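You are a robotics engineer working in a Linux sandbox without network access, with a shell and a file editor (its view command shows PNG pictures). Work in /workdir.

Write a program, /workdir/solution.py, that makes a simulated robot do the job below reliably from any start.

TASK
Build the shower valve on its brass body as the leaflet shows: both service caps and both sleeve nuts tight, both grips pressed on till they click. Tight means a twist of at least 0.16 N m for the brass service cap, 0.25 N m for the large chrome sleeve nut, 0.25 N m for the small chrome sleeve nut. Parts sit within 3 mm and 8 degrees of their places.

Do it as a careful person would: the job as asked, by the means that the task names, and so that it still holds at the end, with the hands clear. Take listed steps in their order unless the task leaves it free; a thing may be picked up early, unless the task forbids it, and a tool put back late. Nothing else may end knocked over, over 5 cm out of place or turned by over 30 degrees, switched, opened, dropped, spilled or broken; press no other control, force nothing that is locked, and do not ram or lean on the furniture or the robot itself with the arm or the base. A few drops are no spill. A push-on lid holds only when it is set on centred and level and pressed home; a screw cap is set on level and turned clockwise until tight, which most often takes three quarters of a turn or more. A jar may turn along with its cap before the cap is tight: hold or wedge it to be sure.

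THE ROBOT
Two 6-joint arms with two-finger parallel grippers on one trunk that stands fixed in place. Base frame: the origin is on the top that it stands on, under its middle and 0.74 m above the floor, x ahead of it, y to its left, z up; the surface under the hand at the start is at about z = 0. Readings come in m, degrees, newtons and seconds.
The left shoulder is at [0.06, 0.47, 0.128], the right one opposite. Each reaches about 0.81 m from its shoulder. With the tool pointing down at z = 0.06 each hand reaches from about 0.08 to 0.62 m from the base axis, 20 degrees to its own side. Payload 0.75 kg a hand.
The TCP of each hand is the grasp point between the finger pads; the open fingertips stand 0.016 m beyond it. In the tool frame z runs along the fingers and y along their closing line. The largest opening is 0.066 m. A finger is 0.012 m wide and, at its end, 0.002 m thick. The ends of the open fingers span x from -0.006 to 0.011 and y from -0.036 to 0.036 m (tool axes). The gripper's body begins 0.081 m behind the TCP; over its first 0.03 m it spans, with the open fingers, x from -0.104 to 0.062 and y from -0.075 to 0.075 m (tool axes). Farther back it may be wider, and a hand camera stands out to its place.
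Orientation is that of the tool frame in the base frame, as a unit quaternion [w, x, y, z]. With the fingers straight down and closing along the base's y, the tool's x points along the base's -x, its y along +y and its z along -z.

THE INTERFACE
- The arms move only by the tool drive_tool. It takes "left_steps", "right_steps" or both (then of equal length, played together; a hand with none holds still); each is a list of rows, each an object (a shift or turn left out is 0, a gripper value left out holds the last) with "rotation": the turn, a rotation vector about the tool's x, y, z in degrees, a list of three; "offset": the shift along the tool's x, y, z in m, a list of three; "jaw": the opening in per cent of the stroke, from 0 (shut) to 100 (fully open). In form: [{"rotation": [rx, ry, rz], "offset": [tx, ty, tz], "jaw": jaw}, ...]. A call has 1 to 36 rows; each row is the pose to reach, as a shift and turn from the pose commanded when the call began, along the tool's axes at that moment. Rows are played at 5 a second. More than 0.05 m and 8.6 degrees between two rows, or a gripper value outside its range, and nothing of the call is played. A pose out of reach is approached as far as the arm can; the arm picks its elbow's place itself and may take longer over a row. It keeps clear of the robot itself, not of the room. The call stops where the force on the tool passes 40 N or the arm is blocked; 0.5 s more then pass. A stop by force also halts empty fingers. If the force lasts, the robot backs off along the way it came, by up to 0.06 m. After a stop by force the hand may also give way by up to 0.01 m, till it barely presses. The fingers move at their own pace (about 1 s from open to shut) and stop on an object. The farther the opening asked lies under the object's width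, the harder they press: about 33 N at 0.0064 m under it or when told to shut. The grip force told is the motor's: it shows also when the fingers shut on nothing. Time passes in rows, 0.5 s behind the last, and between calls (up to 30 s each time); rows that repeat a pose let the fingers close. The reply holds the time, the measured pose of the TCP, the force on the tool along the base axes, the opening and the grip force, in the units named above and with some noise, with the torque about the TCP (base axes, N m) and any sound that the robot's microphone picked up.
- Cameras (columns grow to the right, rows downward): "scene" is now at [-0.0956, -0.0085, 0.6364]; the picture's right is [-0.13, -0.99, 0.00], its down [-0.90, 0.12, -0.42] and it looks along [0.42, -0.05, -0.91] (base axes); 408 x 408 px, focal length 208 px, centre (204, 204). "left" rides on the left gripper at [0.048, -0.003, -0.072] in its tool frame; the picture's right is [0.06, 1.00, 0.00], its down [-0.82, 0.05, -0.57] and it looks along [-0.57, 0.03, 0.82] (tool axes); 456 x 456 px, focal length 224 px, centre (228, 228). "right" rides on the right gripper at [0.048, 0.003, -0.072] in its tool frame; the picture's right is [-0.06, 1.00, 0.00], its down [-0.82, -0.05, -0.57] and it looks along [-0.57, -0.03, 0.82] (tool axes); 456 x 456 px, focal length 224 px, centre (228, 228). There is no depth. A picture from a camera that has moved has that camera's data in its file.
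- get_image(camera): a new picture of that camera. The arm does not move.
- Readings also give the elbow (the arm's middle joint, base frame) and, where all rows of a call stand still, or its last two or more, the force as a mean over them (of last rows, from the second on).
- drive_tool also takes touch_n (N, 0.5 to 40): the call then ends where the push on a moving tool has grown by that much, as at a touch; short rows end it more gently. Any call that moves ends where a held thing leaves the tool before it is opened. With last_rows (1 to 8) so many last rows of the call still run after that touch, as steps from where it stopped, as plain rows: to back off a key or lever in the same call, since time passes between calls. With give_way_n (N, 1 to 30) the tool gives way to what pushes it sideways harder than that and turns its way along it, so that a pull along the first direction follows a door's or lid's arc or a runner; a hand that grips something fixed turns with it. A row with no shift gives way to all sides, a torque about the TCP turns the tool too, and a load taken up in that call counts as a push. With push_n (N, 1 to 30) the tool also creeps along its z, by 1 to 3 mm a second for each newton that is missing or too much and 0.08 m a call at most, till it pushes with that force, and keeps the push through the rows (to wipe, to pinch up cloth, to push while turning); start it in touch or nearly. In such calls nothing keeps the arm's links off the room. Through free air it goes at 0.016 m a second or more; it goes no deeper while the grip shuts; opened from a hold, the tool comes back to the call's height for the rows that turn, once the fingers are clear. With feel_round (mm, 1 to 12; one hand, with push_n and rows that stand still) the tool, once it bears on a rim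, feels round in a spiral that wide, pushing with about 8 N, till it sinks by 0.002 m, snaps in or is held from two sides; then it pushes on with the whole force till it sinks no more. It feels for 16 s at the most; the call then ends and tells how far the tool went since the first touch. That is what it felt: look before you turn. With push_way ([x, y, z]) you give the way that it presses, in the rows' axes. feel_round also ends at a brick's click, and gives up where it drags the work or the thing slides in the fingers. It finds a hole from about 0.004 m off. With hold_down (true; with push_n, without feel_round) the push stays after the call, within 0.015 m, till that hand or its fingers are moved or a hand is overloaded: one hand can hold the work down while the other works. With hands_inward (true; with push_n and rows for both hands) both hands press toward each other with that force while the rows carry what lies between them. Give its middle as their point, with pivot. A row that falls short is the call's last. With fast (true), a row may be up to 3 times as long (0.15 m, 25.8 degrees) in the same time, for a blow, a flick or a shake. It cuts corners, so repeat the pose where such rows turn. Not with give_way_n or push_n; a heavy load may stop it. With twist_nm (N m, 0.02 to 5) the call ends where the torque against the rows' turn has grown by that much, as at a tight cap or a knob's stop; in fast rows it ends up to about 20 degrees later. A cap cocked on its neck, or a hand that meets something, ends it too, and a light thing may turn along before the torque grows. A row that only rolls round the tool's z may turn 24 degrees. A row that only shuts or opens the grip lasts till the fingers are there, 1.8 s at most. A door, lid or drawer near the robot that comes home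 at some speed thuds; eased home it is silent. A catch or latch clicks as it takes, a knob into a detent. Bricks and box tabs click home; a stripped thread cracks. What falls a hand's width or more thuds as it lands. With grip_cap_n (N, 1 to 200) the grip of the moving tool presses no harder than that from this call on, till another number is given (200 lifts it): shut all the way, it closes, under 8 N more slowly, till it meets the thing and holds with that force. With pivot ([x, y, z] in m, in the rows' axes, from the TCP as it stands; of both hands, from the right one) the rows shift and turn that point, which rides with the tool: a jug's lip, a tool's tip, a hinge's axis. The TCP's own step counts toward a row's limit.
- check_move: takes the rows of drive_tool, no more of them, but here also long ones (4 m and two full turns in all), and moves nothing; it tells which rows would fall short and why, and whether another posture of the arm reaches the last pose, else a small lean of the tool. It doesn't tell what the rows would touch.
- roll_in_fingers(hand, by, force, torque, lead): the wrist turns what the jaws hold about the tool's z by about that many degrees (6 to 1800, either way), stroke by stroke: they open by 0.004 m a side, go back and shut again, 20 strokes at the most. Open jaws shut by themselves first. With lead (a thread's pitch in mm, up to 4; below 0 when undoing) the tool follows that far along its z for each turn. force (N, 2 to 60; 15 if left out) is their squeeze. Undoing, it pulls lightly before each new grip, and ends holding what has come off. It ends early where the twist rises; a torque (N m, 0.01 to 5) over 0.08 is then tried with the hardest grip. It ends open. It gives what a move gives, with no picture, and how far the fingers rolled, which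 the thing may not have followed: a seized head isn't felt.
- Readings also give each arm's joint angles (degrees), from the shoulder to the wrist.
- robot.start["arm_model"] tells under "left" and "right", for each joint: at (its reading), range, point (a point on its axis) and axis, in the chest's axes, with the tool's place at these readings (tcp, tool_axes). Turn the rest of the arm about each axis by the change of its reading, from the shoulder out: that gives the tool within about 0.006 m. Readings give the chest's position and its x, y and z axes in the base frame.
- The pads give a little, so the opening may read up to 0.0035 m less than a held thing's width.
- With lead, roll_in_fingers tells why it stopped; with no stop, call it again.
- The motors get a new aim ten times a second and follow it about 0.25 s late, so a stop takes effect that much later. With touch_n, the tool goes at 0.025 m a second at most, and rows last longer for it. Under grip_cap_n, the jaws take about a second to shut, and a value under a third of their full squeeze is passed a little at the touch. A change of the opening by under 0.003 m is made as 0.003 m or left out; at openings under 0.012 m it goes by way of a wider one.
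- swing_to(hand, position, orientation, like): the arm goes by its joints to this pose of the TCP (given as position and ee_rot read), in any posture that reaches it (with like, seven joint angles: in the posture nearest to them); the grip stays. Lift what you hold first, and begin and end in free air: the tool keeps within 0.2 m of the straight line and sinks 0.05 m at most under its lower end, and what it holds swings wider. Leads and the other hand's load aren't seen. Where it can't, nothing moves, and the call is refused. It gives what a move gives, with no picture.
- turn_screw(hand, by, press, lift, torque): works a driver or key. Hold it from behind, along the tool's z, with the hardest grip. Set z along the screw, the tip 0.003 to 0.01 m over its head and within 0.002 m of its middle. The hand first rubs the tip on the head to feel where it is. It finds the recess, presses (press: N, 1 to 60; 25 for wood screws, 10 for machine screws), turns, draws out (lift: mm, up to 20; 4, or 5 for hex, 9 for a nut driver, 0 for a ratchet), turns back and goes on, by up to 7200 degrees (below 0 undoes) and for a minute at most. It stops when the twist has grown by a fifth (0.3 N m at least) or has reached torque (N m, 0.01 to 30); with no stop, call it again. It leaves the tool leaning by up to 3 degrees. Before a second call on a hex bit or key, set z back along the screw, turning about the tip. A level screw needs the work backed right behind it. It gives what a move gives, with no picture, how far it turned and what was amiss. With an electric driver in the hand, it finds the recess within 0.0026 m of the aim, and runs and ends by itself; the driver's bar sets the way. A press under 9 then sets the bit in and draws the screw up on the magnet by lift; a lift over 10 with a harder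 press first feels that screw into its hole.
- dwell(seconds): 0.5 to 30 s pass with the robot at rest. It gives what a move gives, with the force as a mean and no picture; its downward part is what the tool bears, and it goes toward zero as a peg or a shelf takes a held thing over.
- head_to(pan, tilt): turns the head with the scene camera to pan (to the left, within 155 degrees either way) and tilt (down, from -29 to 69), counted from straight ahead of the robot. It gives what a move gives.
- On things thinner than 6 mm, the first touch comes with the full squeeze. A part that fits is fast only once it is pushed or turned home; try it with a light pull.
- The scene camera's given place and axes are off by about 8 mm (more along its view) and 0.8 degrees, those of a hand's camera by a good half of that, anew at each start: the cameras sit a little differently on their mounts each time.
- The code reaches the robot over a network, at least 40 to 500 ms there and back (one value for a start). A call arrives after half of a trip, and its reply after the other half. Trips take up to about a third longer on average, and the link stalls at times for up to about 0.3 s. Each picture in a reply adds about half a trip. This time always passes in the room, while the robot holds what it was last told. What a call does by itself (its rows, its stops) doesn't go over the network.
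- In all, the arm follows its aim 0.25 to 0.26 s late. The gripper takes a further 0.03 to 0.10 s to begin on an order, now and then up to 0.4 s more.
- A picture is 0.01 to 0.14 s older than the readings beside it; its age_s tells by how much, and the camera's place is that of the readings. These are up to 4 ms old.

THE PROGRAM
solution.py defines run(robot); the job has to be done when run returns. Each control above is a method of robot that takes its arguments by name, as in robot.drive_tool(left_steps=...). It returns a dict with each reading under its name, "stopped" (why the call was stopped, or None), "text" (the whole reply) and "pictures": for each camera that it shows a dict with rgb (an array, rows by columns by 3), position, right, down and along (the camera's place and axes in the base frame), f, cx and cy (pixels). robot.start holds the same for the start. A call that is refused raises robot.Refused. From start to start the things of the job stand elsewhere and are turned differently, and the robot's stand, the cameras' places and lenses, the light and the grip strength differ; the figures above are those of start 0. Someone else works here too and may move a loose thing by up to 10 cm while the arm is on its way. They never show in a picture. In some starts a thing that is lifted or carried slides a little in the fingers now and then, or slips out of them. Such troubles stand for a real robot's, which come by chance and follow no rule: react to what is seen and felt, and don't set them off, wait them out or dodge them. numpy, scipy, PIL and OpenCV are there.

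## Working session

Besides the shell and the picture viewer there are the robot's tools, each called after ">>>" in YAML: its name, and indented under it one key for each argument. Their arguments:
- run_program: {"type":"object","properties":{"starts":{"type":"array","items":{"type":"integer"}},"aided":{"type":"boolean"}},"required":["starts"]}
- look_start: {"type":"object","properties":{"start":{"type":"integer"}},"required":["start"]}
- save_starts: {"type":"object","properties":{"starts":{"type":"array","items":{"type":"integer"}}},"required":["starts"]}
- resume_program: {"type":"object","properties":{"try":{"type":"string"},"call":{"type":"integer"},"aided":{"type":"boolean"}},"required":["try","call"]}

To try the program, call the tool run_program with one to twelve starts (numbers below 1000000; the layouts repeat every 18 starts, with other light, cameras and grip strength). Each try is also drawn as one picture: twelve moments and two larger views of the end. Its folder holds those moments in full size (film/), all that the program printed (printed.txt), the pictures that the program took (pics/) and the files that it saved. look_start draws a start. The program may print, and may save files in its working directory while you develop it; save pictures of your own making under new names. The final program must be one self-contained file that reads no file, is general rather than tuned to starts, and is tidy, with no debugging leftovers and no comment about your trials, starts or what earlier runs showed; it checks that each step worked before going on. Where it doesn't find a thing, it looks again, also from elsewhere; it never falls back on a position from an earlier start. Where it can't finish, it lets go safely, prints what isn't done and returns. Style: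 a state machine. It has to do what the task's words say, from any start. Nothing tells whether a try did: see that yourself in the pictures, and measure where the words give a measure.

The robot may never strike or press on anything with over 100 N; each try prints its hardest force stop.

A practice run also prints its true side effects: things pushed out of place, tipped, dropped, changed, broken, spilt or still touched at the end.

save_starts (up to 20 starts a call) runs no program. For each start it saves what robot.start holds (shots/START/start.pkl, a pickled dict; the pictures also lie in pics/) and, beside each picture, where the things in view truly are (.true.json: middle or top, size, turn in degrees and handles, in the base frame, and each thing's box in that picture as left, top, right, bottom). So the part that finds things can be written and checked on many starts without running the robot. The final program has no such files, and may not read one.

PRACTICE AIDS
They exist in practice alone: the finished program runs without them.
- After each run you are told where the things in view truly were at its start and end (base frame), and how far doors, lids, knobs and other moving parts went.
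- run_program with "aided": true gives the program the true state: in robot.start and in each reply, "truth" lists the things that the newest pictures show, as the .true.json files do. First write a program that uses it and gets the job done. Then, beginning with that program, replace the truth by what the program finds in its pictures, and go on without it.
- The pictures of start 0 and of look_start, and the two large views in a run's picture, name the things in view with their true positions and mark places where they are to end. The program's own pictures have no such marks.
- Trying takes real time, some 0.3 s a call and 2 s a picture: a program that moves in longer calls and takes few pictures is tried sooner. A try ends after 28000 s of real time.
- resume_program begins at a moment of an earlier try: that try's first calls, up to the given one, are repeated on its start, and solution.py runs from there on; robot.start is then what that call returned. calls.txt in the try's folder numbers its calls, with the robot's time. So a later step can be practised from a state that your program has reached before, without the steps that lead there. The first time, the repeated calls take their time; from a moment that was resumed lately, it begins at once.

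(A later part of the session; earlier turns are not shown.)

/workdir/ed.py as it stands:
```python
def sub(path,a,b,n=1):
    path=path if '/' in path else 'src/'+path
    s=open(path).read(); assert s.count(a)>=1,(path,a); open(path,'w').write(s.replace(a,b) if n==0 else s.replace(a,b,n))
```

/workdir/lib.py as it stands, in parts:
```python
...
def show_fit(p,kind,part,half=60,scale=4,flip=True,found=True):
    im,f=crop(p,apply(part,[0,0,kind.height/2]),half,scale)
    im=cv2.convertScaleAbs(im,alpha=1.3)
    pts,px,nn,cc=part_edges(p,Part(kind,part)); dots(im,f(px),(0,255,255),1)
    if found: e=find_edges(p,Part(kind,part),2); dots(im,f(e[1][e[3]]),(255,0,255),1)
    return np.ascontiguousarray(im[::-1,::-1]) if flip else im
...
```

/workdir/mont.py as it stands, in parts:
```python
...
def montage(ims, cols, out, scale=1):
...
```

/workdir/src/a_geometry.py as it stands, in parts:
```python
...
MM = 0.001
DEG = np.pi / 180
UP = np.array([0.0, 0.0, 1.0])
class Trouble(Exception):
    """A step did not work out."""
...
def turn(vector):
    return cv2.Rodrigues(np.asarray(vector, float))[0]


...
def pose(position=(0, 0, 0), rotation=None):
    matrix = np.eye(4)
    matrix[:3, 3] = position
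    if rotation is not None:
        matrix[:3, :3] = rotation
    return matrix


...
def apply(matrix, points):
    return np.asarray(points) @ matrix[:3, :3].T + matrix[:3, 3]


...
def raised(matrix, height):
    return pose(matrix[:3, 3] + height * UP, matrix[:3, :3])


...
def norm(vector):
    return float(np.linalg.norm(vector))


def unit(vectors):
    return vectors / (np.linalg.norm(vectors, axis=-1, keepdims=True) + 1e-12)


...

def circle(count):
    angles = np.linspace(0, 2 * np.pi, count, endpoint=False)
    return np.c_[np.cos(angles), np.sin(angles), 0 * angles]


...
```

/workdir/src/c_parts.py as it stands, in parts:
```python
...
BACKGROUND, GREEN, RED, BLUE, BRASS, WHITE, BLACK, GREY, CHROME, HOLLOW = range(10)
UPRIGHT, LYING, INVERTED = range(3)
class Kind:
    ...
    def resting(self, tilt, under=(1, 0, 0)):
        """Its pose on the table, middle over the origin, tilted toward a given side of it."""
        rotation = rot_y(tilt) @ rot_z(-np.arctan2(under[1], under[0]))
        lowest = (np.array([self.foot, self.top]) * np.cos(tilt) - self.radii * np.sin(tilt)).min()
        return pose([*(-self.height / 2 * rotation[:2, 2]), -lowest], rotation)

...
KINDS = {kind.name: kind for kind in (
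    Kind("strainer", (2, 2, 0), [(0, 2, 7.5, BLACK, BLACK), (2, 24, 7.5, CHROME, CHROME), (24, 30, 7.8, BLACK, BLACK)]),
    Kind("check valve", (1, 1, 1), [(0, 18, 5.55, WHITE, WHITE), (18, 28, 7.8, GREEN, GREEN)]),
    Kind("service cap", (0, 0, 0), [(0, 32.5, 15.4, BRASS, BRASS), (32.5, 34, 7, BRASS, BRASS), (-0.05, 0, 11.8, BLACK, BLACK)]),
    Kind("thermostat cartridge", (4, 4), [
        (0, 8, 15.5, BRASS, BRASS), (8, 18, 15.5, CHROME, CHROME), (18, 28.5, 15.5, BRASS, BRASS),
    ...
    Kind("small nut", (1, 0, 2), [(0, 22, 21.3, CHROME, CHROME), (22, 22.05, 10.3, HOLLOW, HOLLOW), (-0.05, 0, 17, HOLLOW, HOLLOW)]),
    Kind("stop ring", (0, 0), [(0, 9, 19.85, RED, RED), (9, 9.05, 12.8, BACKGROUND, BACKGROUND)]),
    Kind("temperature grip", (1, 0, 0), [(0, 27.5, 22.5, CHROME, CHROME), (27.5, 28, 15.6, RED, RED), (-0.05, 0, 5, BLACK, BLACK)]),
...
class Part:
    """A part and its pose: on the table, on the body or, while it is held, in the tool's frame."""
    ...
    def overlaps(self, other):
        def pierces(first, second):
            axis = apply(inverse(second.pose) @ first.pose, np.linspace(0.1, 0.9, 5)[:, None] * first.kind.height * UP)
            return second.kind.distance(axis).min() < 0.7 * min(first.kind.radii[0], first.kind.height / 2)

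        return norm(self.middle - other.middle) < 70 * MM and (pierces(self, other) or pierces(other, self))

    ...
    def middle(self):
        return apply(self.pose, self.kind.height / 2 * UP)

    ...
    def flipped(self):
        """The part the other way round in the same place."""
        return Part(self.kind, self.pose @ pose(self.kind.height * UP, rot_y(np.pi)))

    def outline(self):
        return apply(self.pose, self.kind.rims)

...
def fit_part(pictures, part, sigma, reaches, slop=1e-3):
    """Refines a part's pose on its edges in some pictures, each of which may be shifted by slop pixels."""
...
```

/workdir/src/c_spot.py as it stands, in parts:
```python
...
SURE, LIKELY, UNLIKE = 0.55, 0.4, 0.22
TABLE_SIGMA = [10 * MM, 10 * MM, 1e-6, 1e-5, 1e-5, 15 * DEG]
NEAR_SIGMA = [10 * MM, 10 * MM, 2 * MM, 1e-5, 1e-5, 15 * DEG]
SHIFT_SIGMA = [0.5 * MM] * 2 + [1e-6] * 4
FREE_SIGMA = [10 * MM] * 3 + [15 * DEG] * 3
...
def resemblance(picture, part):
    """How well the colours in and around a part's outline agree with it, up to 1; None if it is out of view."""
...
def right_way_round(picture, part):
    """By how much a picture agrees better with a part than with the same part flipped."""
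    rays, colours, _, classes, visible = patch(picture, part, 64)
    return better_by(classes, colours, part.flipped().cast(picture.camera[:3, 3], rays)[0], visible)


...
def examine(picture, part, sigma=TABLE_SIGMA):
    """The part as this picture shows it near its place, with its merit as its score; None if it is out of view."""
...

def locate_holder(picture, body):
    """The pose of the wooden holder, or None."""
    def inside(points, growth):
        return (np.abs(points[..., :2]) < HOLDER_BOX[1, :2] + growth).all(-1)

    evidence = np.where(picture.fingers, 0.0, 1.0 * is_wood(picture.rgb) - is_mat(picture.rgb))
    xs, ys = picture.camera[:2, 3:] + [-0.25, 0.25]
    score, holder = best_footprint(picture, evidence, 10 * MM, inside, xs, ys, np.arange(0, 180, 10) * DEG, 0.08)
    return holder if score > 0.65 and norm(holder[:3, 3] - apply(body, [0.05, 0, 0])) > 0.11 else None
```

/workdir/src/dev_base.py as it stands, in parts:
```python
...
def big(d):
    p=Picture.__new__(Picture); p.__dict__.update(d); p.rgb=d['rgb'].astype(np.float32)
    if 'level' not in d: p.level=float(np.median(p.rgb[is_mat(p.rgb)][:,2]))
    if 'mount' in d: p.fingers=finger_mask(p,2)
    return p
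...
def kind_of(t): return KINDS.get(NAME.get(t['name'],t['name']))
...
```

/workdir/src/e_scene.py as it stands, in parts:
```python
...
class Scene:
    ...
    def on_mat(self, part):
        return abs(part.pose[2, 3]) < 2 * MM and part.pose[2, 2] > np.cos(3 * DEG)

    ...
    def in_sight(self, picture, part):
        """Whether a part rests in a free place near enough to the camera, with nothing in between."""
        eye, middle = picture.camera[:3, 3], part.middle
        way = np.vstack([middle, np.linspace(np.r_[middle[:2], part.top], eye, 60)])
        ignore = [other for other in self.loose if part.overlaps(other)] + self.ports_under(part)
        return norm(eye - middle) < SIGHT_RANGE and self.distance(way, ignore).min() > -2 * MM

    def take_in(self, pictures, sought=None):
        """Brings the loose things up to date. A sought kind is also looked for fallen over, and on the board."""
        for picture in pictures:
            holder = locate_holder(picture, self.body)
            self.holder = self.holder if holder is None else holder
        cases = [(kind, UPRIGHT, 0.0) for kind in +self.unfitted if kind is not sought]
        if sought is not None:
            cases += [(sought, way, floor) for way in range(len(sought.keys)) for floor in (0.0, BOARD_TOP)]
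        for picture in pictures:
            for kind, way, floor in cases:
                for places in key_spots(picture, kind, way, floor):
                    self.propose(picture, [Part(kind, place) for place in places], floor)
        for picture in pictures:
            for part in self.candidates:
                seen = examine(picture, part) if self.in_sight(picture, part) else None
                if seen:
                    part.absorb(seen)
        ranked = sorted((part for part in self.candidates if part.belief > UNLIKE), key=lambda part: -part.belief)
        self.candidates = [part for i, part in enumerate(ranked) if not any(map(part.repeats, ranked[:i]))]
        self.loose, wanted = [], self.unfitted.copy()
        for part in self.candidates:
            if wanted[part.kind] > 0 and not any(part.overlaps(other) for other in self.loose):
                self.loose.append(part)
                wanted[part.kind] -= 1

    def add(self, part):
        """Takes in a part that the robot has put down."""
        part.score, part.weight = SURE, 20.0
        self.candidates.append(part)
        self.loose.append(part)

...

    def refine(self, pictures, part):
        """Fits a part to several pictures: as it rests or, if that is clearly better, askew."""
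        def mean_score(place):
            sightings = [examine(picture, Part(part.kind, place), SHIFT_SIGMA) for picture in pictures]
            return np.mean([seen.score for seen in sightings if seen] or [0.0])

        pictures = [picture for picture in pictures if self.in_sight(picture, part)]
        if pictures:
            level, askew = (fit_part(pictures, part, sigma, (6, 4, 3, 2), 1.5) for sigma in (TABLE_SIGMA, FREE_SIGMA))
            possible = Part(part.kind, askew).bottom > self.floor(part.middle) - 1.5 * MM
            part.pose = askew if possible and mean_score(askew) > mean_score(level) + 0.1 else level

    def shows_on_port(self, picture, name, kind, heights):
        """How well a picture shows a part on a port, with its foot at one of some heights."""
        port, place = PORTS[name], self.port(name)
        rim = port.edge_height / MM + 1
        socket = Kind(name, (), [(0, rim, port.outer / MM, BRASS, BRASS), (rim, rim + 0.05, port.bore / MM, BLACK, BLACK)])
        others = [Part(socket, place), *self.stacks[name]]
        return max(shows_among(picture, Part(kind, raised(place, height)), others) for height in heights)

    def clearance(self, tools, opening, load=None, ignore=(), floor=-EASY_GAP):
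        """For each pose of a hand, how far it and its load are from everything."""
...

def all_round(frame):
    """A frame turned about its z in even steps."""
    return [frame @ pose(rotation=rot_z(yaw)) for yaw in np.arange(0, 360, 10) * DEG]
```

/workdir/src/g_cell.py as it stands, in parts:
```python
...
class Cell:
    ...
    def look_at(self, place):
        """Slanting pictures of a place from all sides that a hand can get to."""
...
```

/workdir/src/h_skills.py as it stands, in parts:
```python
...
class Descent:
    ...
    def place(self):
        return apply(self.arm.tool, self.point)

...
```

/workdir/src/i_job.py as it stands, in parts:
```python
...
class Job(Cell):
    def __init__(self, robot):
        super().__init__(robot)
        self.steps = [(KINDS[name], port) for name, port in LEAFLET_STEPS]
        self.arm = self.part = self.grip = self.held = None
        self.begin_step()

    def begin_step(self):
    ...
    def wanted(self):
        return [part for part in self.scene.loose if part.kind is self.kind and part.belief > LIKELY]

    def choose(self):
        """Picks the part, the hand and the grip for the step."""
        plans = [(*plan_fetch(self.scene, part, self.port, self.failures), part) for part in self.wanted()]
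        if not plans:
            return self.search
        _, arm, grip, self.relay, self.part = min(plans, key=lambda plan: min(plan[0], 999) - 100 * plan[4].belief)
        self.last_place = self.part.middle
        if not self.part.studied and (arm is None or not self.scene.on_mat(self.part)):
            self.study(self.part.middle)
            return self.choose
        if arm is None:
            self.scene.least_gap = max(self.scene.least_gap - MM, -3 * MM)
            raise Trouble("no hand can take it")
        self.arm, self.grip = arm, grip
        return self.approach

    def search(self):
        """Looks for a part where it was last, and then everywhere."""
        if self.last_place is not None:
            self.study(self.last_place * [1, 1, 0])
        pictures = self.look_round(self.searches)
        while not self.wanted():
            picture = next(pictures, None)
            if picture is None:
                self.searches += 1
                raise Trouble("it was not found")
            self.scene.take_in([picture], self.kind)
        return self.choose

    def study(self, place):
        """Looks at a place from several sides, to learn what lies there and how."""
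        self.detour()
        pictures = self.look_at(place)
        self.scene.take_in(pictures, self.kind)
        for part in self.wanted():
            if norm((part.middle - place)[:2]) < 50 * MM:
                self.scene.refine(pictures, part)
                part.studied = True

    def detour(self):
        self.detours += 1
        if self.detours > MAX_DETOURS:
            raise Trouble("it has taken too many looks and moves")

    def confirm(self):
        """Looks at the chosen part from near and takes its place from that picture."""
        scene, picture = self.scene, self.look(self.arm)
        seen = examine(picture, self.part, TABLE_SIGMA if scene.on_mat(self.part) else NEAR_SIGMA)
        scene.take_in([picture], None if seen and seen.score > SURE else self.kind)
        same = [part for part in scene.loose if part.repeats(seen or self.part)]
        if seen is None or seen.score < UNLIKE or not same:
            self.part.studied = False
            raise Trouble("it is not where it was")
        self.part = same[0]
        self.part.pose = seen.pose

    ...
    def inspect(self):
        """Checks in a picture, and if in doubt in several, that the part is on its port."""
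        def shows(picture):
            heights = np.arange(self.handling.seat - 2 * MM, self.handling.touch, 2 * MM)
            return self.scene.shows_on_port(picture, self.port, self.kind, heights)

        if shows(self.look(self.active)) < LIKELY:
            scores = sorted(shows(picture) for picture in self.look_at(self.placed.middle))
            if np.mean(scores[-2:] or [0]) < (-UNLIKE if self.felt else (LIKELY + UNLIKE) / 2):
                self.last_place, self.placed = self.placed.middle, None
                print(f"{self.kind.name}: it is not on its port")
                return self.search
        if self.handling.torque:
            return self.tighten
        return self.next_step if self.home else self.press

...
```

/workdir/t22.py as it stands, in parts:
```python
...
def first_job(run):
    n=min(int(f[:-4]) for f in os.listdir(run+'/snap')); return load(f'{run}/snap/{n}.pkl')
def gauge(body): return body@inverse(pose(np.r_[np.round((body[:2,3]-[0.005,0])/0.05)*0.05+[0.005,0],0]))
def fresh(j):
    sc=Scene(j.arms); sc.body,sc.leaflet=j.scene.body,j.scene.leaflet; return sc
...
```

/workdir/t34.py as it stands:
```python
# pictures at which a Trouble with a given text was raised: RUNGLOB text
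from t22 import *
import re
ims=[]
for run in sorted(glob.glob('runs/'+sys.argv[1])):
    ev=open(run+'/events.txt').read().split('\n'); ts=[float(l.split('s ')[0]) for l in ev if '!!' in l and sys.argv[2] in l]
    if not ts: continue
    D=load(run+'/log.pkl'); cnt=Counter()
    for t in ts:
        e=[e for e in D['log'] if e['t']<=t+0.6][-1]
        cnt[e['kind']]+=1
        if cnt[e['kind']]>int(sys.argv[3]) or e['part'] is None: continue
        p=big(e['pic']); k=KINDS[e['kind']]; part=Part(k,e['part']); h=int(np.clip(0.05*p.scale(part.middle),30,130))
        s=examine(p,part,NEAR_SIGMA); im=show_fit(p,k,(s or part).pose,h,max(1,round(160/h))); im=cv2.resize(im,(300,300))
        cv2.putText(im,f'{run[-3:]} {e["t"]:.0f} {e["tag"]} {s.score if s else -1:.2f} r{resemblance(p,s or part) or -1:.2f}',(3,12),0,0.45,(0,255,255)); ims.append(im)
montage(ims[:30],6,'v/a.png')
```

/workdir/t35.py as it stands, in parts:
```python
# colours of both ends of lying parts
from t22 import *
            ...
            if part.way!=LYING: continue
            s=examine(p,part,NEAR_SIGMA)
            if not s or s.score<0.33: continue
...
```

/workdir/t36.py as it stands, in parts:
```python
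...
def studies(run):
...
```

```bash
cd /workdir && python3 - <<'E'
from ed import sub
import re
s=open('src/e_scene.py').read()
a=s.index('    def refine(self, pictures, part):'); b=s.index('    def shows_on_port')
s=s[:a]+'''    def refine(self, pictures, part):
        """Fits a part to several pictures: which way round it is, and whether it rests level or clearly askew."""
        def fitted(guess, sigma):
            guess = Part(part.kind, fit_part(pictures, guess, sigma, (8, 6, 4, 3, 2), 1.5))
            sightings = [(picture, seen) for picture in pictures if (seen := examine(picture, guess, SHIFT_SIGMA))]
            guess.score = sum(seen.score for _, seen in sightings) / len(pictures)
            return sum(right_way_round(*sighting) for sighting in sightings), guess

        pictures = [picture for picture in pictures if self.in_sight(picture, part) and resemblance(picture, part)]
        if pictures:
            floor = self.floor(part.middle)
            best = level = max((fitted(guess, TABLE_SIGMA) for guess in (part, part.flipped())), key=lambda fit: fit[0])[1]
            for tilt in np.array([0, 22, -22, 45, -45] if level.way == LYING else [0]) * DEG:
                askew = fitted(level.tipped(tilt), FREE_SIGMA)[1]
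                if askew.bottom > floor - 1.5 * MM and askew.score > max(level.score + 0.1, best.score):
                    best = askew
            part.pose, part.score = best.pose, best.score
        part.studied = True
        self.candidates = [other for other in self.candidates if other is part or not other.overlaps(part)]

'''+s[b:]
open('src/e_scene.py','w').write(s)
sub('e_scene.py','key=lambda part: -part.belief)','key=lambda part: -part.belief - 0.2 * part.studied)')
sub('c_parts.py','''    def outline(self):''','''    def tipped(self, angle):
        """The part with its axis turned upward by an angle, and its lowest point as high as before."""
        hinge = unit(np.cross(self.pose[:3, 2], UP))
        part = Part(self.kind, pose(self.middle, turn(angle * hinge)) @ pose(-self.middle) @ self.pose)
        return Part(self.kind, raised(part.pose, self.bottom - part.bottom))

    def outline(self):''')
sub('c_parts.py','(9, 9.05, 12.8, BACKGROUND, BACKGROUND)]','(9, 9.05, 12.8, BACKGROUND, BACKGROUND), (-0.05, 0, 12.8, BACKGROUND, BACKGROUND)]')
sub('c_spot.py','NEAR_SIGMA = [10 * MM, 10 * MM, 2 * MM, 1e-5, 1e-5, 15 * DEG]\n','')
sub('i_job.py','examine(picture, self.part, TABLE_SIGMA if scene.on_mat(self.part) else NEAR_SIGMA)','examine(picture, self.part)')
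sub('i_job.py','''        for part in self.wanted():
            if norm((part.middle - place)[:2]) < 50 * MM:
                self.scene.refine(pictures, part)
                part.studied = True
''','''        for part in self.scene.loose:
            if part.kind is self.kind and norm((part.middle - place)[:2]) < 50 * MM:
                self.scene.refine(pictures, part)
''')
sub('i_job.py','''        self.detour()
        pictures = self.look_at(place)
''','''        self.detour()
        self.disturbed.add(self.kind)
        pictures = self.look_at(place)
''')
sub('i_job.py','(arm is None or not self.scene.on_mat(self.part))','(arm is None or self.kind in self.disturbed or not self.scene.on_mat(self.part))')
sub('i_job.py','''        self.arm = self.part = self.grip = self.held = None
''','''        self.arm = self.part = self.grip = self.held = None
        self.disturbed = set()
''')
sub('i_job.py','''            self.part.studied = False
''','''            self.part.studied = False
            self.disturbed.add(self.kind)
''')
sub('i_job.py','(-UNLIKE if self.felt else (LIKELY + UNLIKE) / 2)','(-UNLIKE if self.felt else LIKELY)')
sub('i_job.py','''            if picture is None:
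                self.searches += 1
                raise Trouble("it was not found")
''','''            if picture is None:
                self.searches += 1
                doubtful = [part for part in self.scene.loose if part.kind is self.kind]
                self.last_place = doubtful[0].middle if doubtful else self.last_place
                raise Trouble("it was not found")
''')
for f in ('t32.py','t34.py','t35.py'): sub('./'+f,',NEAR_SIGMA','',0)
E
cat > t38.py <<'E'
# replay of every five-view study: take_in + refine against the truth
from t36 import *
for run in sorted(glob.glob('runs/'+sys.argv[1])):
    j=first_job(run); W=gauge(j.scene.body); seen=[]
    for E,nxt in studies(run):
        if len(E)<4 or (len(sys.argv)>2 and not float(sys.argv[2])<E[0]['t']<float(sys.argv[3])): continue
        k=KINDS[E[0]['kind']]; ps=[big(e['pic']) for e in E]; place=np.mean([p.camera[:3,3] for p in ps],0)*[1,1,0]
        T=[t for e in E for t in e['truth'] if kind_of(t) is k and norm((apply(W,t['centre'])-place)[:2])<0.06 and t['centre'][2]<0.05]
        if not T: continue
        c=apply(W,T[0]['centre'])
        if sum(norm(q-c)<0.01 for q in seen)>0: continue
        seen.append(c); sc=fresh(j); t0=time.time(); sc.take_in(ps,k); out=[]
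        for part in sc.loose:
            if part.kind is k and norm((part.middle-c)[:2])<0.05:
                b=part.belief; sc.refine(ps,part); ax=part.pose[:3,2]
                out.append(f"b{b:.2f}->{part.belief:.2f} tilt{np.degrees(np.arccos(ax[2])):4.0f} yaw{np.degrees(np.arctan2(ax[1],ax[0])):5.0f} off{((part.middle-c)/MM).round()}")
        if T[0]['tilt']>5 or len(out)!=1 or 'tilt   0' not in out[0]: print(run[-3:],f"{E[0]['t']:5.0f} {k.name[:10]:10} true t{T[0]['tilt']:3} y{T[0]['yaw']:5.0f} |",' | '.join(out),f'{time.time()-t0:.0f}s')
E
python3 t38.py '027_*'
```

```text
100   395 check valv true t 83 y   47 | b0.69->0.70 tilt  83 yaw  131 off[-0. -0. -1.] 4s
101   281 strainer   true t 90 y  -41 | b0.74->0.73 tilt  89 yaw   49 off[-0.  1. -0.] 5s
101   810 service ca true t 90 y  -91 | b0.44->0.38 tilt   0 yaw   31 off[0. 3. 1.] 5s
101   886 service ca true t 90 y  -90 | b0.72->0.71 tilt  90 yaw  179 off[-1.  1. -1.] 4s
101  1488 flow cartr true t 52 y  -11 | b0.43->0.22 tilt  82 yaw  177 off[  3.  -2. -11.] 9s
101  1644 flow cartr true t 83 y   54 | b0.61->0.61 tilt  82 yaw  -31 off[ 1. -0. -0.] 5s
102   190 strainer   true t 90 y   52 | b0.61->0.65 tilt  89 yaw  141 off[ 0. -0. -0.] 8s
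102   263 strainer   true t 90 y  -98 | b0.66->0.67 tilt  89 yaw   -8 off[ 1.  1. -0.] 5s
102   559 check valv true t 83 y   91 | b0.76->0.76 tilt  83 yaw  177 off[ 0.  0. -1.] 4s
102  1012 thermostat true t 82 y   58 | b0.64->0.63 tilt  82 yaw  151 off[-0.  1. -0.] 5s
103   398 check valv true t 83 y -117 | b0.70->0.71 tilt  83 yaw  -27 off[-0. -0. -1.] 4s
103   467 check valv true t 83 y  -97 | b0.77->0.74 tilt  83 yaw   -9 off[-0.  0.  0.] 4s
104   261 strainer   true t 90 y -126 | b0.50->0.50 tilt  89 yaw  -37 off[ 0.  0. -0.] 5s
104  1052 flow cartr true t 83 y  119 | b0.64->0.60 tilt  82 yaw   31 off[ 1.  1. -0.] 5s
104  1192 flow cartr true t 83 y  171 | b0.66->0.63 tilt  82 yaw   82 off[-0.  1. -0.] 3s
105   286 strainer   true t 90 y -104 | b0.63->0.63 tilt  89 yaw  166 off[-0. -0. -0.] 6s
105   524 check valv true t 83 y  149 | b0.81->0.80 tilt  83 yaw   58 off[-0. -0. -1.] 2s
105   960 thermostat true t 82 y  110 | b0.65->0.66 tilt  82 yaw -161 off[-0.  0. -0.] 5s
105  1383 small nut  true t 90 y  -37 | b0.67->0.65 tilt  90 yaw -127 off[ 0.  0. -1.] 5s
105  1560 small nut  true t180 y  121 | b0.58->0.59 tilt 180 yaw    0 off[0. 1. 0.] 4s
105  1636 small nut  true t 90 y  -80 | b0.81->0.78 tilt  90 yaw -170 off[0. 0. 0.] 5s
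105  1696 small nut  true t 90 y  -80 | b0.77->0.75 tilt  90 yaw -170 off[-0.  0. -1.] 5s
106   421 check valv true t 83 y  158 | b0.75->0.76 tilt  83 yaw -113 off[-1.  0. -1.] 5s
106   494 check valv true t 83 y  -98 | b0.75->0.75 tilt  83 yaw   -9 off[-1. -0.  0.] 4s
106   818 service ca true t 90 y  -72 | b0.58->0.64 tilt  90 yaw   17 off[ 1.  1. -1.] 6s
106  1330 large nut  true t 90 y  -36 | b0.59->0.66 tilt  90 yaw   55 off[ 1. -1. -1.] 7s
106  1957 large nut  true t 90 y   81 | b0.66->0.67 tilt  90 yaw  169 off[ 0. -0. -1.] 4s
106  2080 large nut  true t 90 y  -90 | b0.64->0.68 tilt  90 yaw    0 off[ 0.  0. -1.] 4s
107   222 strainer   true t 90 y   66 |  5s
107   715 service ca true t 90 y -103 | b0.63->0.61 tilt  90 yaw  -13 off[ 1.  1. -1.] 5s
107   978 service ca true t 90 y   70 | b0.72->0.71 tilt  90 yaw  160 off[ 0. -0. -1.] 4s
107  1375 flow cartr true t 83 y  -67 | b0.70->0.71 tilt  82 yaw -144 off[ 0. -0. -0.] 5s
108   280 strainer   true t 90 y  161 | b0.68->0.67 tilt  89 yaw -109 off[-0.  1. -0.] 5s
108   498 strainer   true t 90 y  -89 | b0.65->0.66 tilt  89 yaw    0 off[ 1.  1. -0.] 4s
108   736 check valv true t 83 y   40 | b0.77->0.76 tilt  83 yaw  -71 off[ 0.  1. -1.] 3s
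108  1248 thermostat true t 82 y -129 | b0.65->0.62 tilt  82 yaw  -41 off[ 2. -0. -0.] 4s
108  1719 small nut  true t 90 y -175 | b0.54->0.67 tilt  90 yaw   95 off[ 0.  0. -1.] 3s
```

```bash
cd /workdir && cat > t39.py <<'E'
from t36 import *
run='runs/027_start101'; j=first_job(run); W=gauge(j.scene.body); ims=[]
for E,nxt in studies(run):
    if round(E[0]['t'])not in(1488,810): continue
    k=KINDS[E[0]['kind']]; ps=[big(e['pic']) for e in E]; sc=fresh(j); sc.take_in(ps,k)
    print([(c.way,(c.middle/MM).round(),round(c.belief,2)) for c in sc.candidates if c.kind is k])
    part=[p for p in sc.loose if p.kind is k][0]; print([sc.in_sight(p,part) for p in ps])
    if k.name[0]=='f':
      for tilt in (0,22,30,45):
        g=part.tipped(tilt*DEG); f=Part(k,fit_part(ps,g,FREE_SIGMA,(8,6,4,3,2),1.5)); print(tilt,(g.middle/MM).round(),(f.middle/MM).round(),np.degrees(np.arccos(f.pose[2,2])),f.bottom/MM,[round(s.score,2) for p in ps if (s:=examine(p,f,SHIFT_SIGMA))])
        if tilt==30: part2=f
      part=part2
    ims+=[show_fit(p,k,part.pose,45,3) for p in ps]
montage(ims,5,'v/a.png')
E
python3 t39.py
```

```text
[(0, array([178., 151.,  17.]), 0.44), (1, array([181., 149.,  15.]), 0.35), (1, array([168., 150.,  15.]), 0.34), (1, array([178., 159.,  15.]), 0.3), (0, array([396.,  93.,  29.]), 0.28)]
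[np.True_, np.True_, np.True_, np.True_, np.True_]
[(1, array([449.,  -0.,  16.]), 0.43), (1, array([448.,   3.,  28.]), 0.39)]
[np.True_, np.True_, np.True_, np.True_, np.True_]
0 [449.  -0.  16.] [447.   2.  25.] 51.10933003033697 -2.830816814136581 [0.73, 0.78, 0.76, 0.76, 0.7]
22 [449.  -0.  25.] [447.   2.  25.] 51.108191243751996 -2.6621955374433197 [0.73, 0.77, 0.79, 0.75, 0.69]
30 [449.  -0.  27.] [447.   2.  25.] 51.057899689560074 -2.5545916008098204 [0.73, 0.78, 0.79, 0.75, 0.69]
45 [449.  -0.  30.] [447.   2.  25.] 51.0112230139852 -2.40342994607008 [0.73, 0.79, 0.78, 0.75, 0.7]
```

View /workdir/v/a.png

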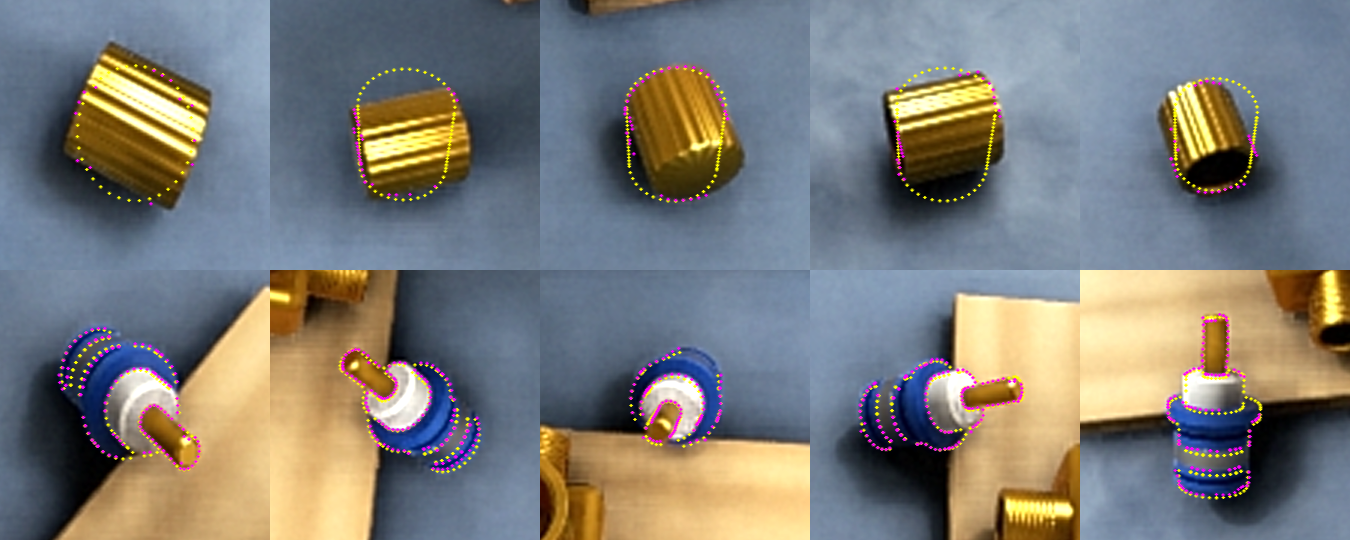

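```bash
cd /workdir && python3 - <<'E'
from ed import sub
s=open('src/e_scene.py').read()
a=s.index('    def refine(self, pictures, part):'); b=s.index('    def shows_on_port')
s=s[:a]+'''    def refine(self, pictures, part):
        """Takes a part's pose from several pictures, and drops the other guesses at its place."""
        pictures = [picture for picture in pictures if self.in_sight(picture, part) and resemblance(picture, part)]
        if pictures:
            best = best_pose(pictures, part, self.floor(part.middle))
            part.pose, part.score = best.pose, best.score
        part.studied = True
        self.candidates = [other for other in self.candidates if other is part or not other.overlaps(part)]

'''+s[b:]
a=s.index('def all_round'); allround=s[a:]; s=s[:a].rstrip('\n')+'\n'
open('src/e_scene.py','w').write(s)
sub('a_geometry.py','def circle(count)',allround+'\n\ndef circle(count)')
s=open('src/c_parts.py').read()
a=s.index('    def tipped'); b=s.index('    def outline'); open('src/c_parts.py','w').write(s[:a]+s[b:])
sub('c_spot.py','def locate_holder(','''def best_pose(pictures, part, floor):
    """The part as several pictures show it: standing or lying, either way round or, if that is clearly better, askew."""
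    def fitted(guess, sigma):
        guess = Part(kind, fit_part(pictures, guess, sigma, (8, 6, 4, 3, 2), 1.5))
        guess.pose = raised(guess.pose, max(floor - 1.5 * MM - guess.bottom, 0))
        sightings = [(picture, seen) for picture in pictures if (seen := examine(picture, guess, SHIFT_SIGMA))]
        guess.score = sum(seen.score for _, seen in sightings) / len(pictures)
        return sum(right_way_round(*sighting) for sighting in sightings), guess

    kind, spot = part.kind, pose([*part.middle[:2], floor])
    lying = max((Part(kind, frame @ kind.resting(kind.tilts[LYING])) for frame in all_round(spot)),
                key=lambda guess: sum(resemblance(picture, guess) or 0 for picture in pictures))
    levels = [max((fitted(guess, TABLE_SIGMA), fitted(guess.flipped(), TABLE_SIGMA)), key=lambda fit: fit[0])[1]
              for guess in (part, lying, Part(kind, spot))]
    askew = [fitted(level, FREE_SIGMA)[1] for level in levels]
    return max(levels + askew, key=lambda fit: fit.score - 0.1 * (fit in askew))


def locate_holder(''')
E
python3 t38.py '027_*'| awk '{print}' | cut -c1-120
```

```text
100   395 check valv true t 83 y   47 | b0.69->0.70 tilt  83 yaw  131 off[-0. -0. -1.] 4s
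101   281 strainer   true t 90 y  -41 | b0.74->0.73 tilt  89 yaw   49 off[-0.  1. -0.] 5s
101   810 service ca true t 90 y  -91 | b0.44->0.73 tilt  90 yaw  179 off[-1.  1. -1.] 5s
101   886 service ca true t 90 y  -90 | b0.72->0.71 tilt  90 yaw  179 off[-1.  1. -1.] 4s
101  1488 flow cartr true t 52 y  -11 | b0.43->0.71 tilt  51 yaw  166 off[ 0.  0. -1.] 8s
101  1644 flow cartr true t 83 y   54 | b0.61->0.61 tilt  82 yaw  -31 off[ 1. -0. -0.] 5s
102   190 strainer   true t 90 y   52 | b0.61->0.65 tilt  89 yaw  141 off[ 0. -0. -0.] 7s
102   263 strainer   true t 90 y  -98 | b0.66->0.67 tilt  89 yaw   -8 off[ 1.  1. -0.] 5s
102   559 check valv true t 83 y   91 | b0.76->0.76 tilt  83 yaw  177 off[ 0.  0. -1.] 4s
102  1012 thermostat true t 82 y   58 | b0.64->0.63 tilt  82 yaw  151 off[-0.  1. -0.] 6s
103   398 check valv true t 83 y -117 | b0.70->0.72 tilt  83 yaw  -27 off[-0. -1. -1.] 5s
103   467 check valv true t 83 y  -97 | b0.77->0.75 tilt  83 yaw   -9 off[-0.  0.  0.] 4s
104   261 strainer   true t 90 y -126 | b0.50->0.51 tilt  89 yaw  -37 off[ 0.  0. -0.] 6s
104  1052 flow cartr true t 83 y  119 | b0.64->0.61 tilt  82 yaw   31 off[ 1.  1. -0.] 6s
104  1192 flow cartr true t 83 y  171 | b0.66->0.63 tilt  82 yaw   82 off[-0.  1. -0.] 4s
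105   286 strainer   true t 90 y -104 | b0.63->0.63 tilt  89 yaw  166 off[-0. -0. -0.] 6s
105   524 check valv true t 83 y  149 | b0.81->0.80 tilt  83 yaw   58 off[-0. -0. -1.] 3s
105   960 thermostat true t 82 y  110 | b0.65->0.66 tilt  82 yaw -161 off[-0.  0. -0.] 6s
105  1383 small nut  true t 90 y  -37 | b0.67->0.66 tilt  90 yaw -127 off[ 0.  0. -1.] 5s
105  1560 small nut  true t180 y  121 | b0.58->0.59 tilt 180 yaw    0 off[0. 1. 0.] 5s
105  1636 small nut  true t 90 y  -80 | b0.81->0.78 tilt  90 yaw -170 off[0. 0. 0.] 5s
105  1696 small nut  true t 90 y  -80 | b0.77->0.75 tilt  90 yaw -170 off[-0.  0. -1.] 6s
106   421 check valv true t 83 y  158 | b0.75->0.77 tilt  83 yaw -113 off[-1.  0. -1.] 5s
106   494 check valv true t 83 y  -98 | b0.75->0.75 tilt  83 yaw   -9 off[-1. -0.  0.] 5s
106   818 service ca true t 90 y  -72 | b0.58->0.64 tilt  90 yaw   17 off[ 1.  1. -1.] 7s
106  1330 large nut  true t 90 y  -36 | b0.59->0.66 tilt  90 yaw   55 off[ 1. -1. -1.] 8s
106  1957 large nut  true t 90 y   81 | b0.66->0.67 tilt  90 yaw  169 off[ 0. -0. -1.] 5s
106  2080 large nut  true t 90 y  -90 | b0.64->0.68 tilt  90 yaw    0 off[ 0.  0. -1.] 5s
107   222 strainer   true t 90 y   66 |  6s
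107   715 service ca true t 90 y -103 | b0.63->0.61 tilt  90 yaw  -13 off[ 1.  1. -1.] 6s
107   978 service ca true t 90 y   70 | b0.72->0.71 tilt  90 yaw  160 off[ 0. -0. -1.] 5s
107  1375 flow cartr true t 83 y  -67 | b0.70->0.71 tilt  82 yaw -144 off[ 0. -0. -0.] 6s
108   280 strainer   true t 90 y  161 | b0.68->0.67 tilt  89 yaw -109 off[-0.  1. -0.] 7s
108   498 strainer   true t 90 y  -89 | b0.65->0.66 tilt  89 yaw    0 off[ 1.  1. -0.] 5s
108   736 check valv true t 83 y   40 | b0.77->0.76 tilt  83 yaw  -71 off[ 0.  1. -1.] 4s
108  1248 thermostat true t 82 y -129 | b0.65->0.62 tilt  82 yaw  -41 off[ 2. -0. -0.] 5s
108  1719 small nut  true t 90 y -175 | b0.54->0.67 tilt  90 yaw   95 off[ 0.  0. -1.] 4s
```

```bash
cd /workdir; ls; cat mk.sh; wc -l src/*.py
```

```text
__pycache__
ba.pkl
ba.py
bak
cal.py
cal2.py
cv.py
ed.py
fing.py
fr.py
kin.py
layouts.pkl
lib.py
lib0.py
mk.sh
mont.py
mv.py
mv2.py
mv3.py
old_d_arm.py
pics
plot.py
ports.py
pv.py
runs
s2.py
shots
solution.py
src
st.py
start0
t1.py
t10.py
t11.py
t12.py
t13.py
t14.py
t15.py
t16.py
t17.py
t18.py
t19.py
t2.py
t20.py
t21.py
t22.py
t23.py
t24.py
t25.py
t26.py
t27.py
t28.py
t29.py
t3.py
t30.py
t31.py
t32.py
t33.py
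t34.py
t35.py
t36.py
t37.py
t38.py
t39.py
t4.py
t5.py
t6.py
t7.py
t8.py
t9.py
tt.py
v
cd /workdir; cat src/[a-z]_*.py src/dev_base.py "$@" > solution.py; python3 -m py_compile solution.py
   161 src/a_geometry.py
   323 src/b_board.py
   233 src/c_parts.py
   123 src/c_spot.py
   294 src/d_arm.py
    53 src/dev_base.py
    29 src/dev_cal.py
    36 src/dev_data.py
    25 src/dev_drop.py
    45 src/dev_job.py
   111 src/dev_mech.py
    32 src/dev_photo.py
    16 src/dev_run.py
    15 src/dev_skip.py
   213 src/e_scene.py
   195 src/f_plan.py
   123 src/g_cell.py
   181 src/h_skills.py
   371 src/i_job.py
  2579 total
```

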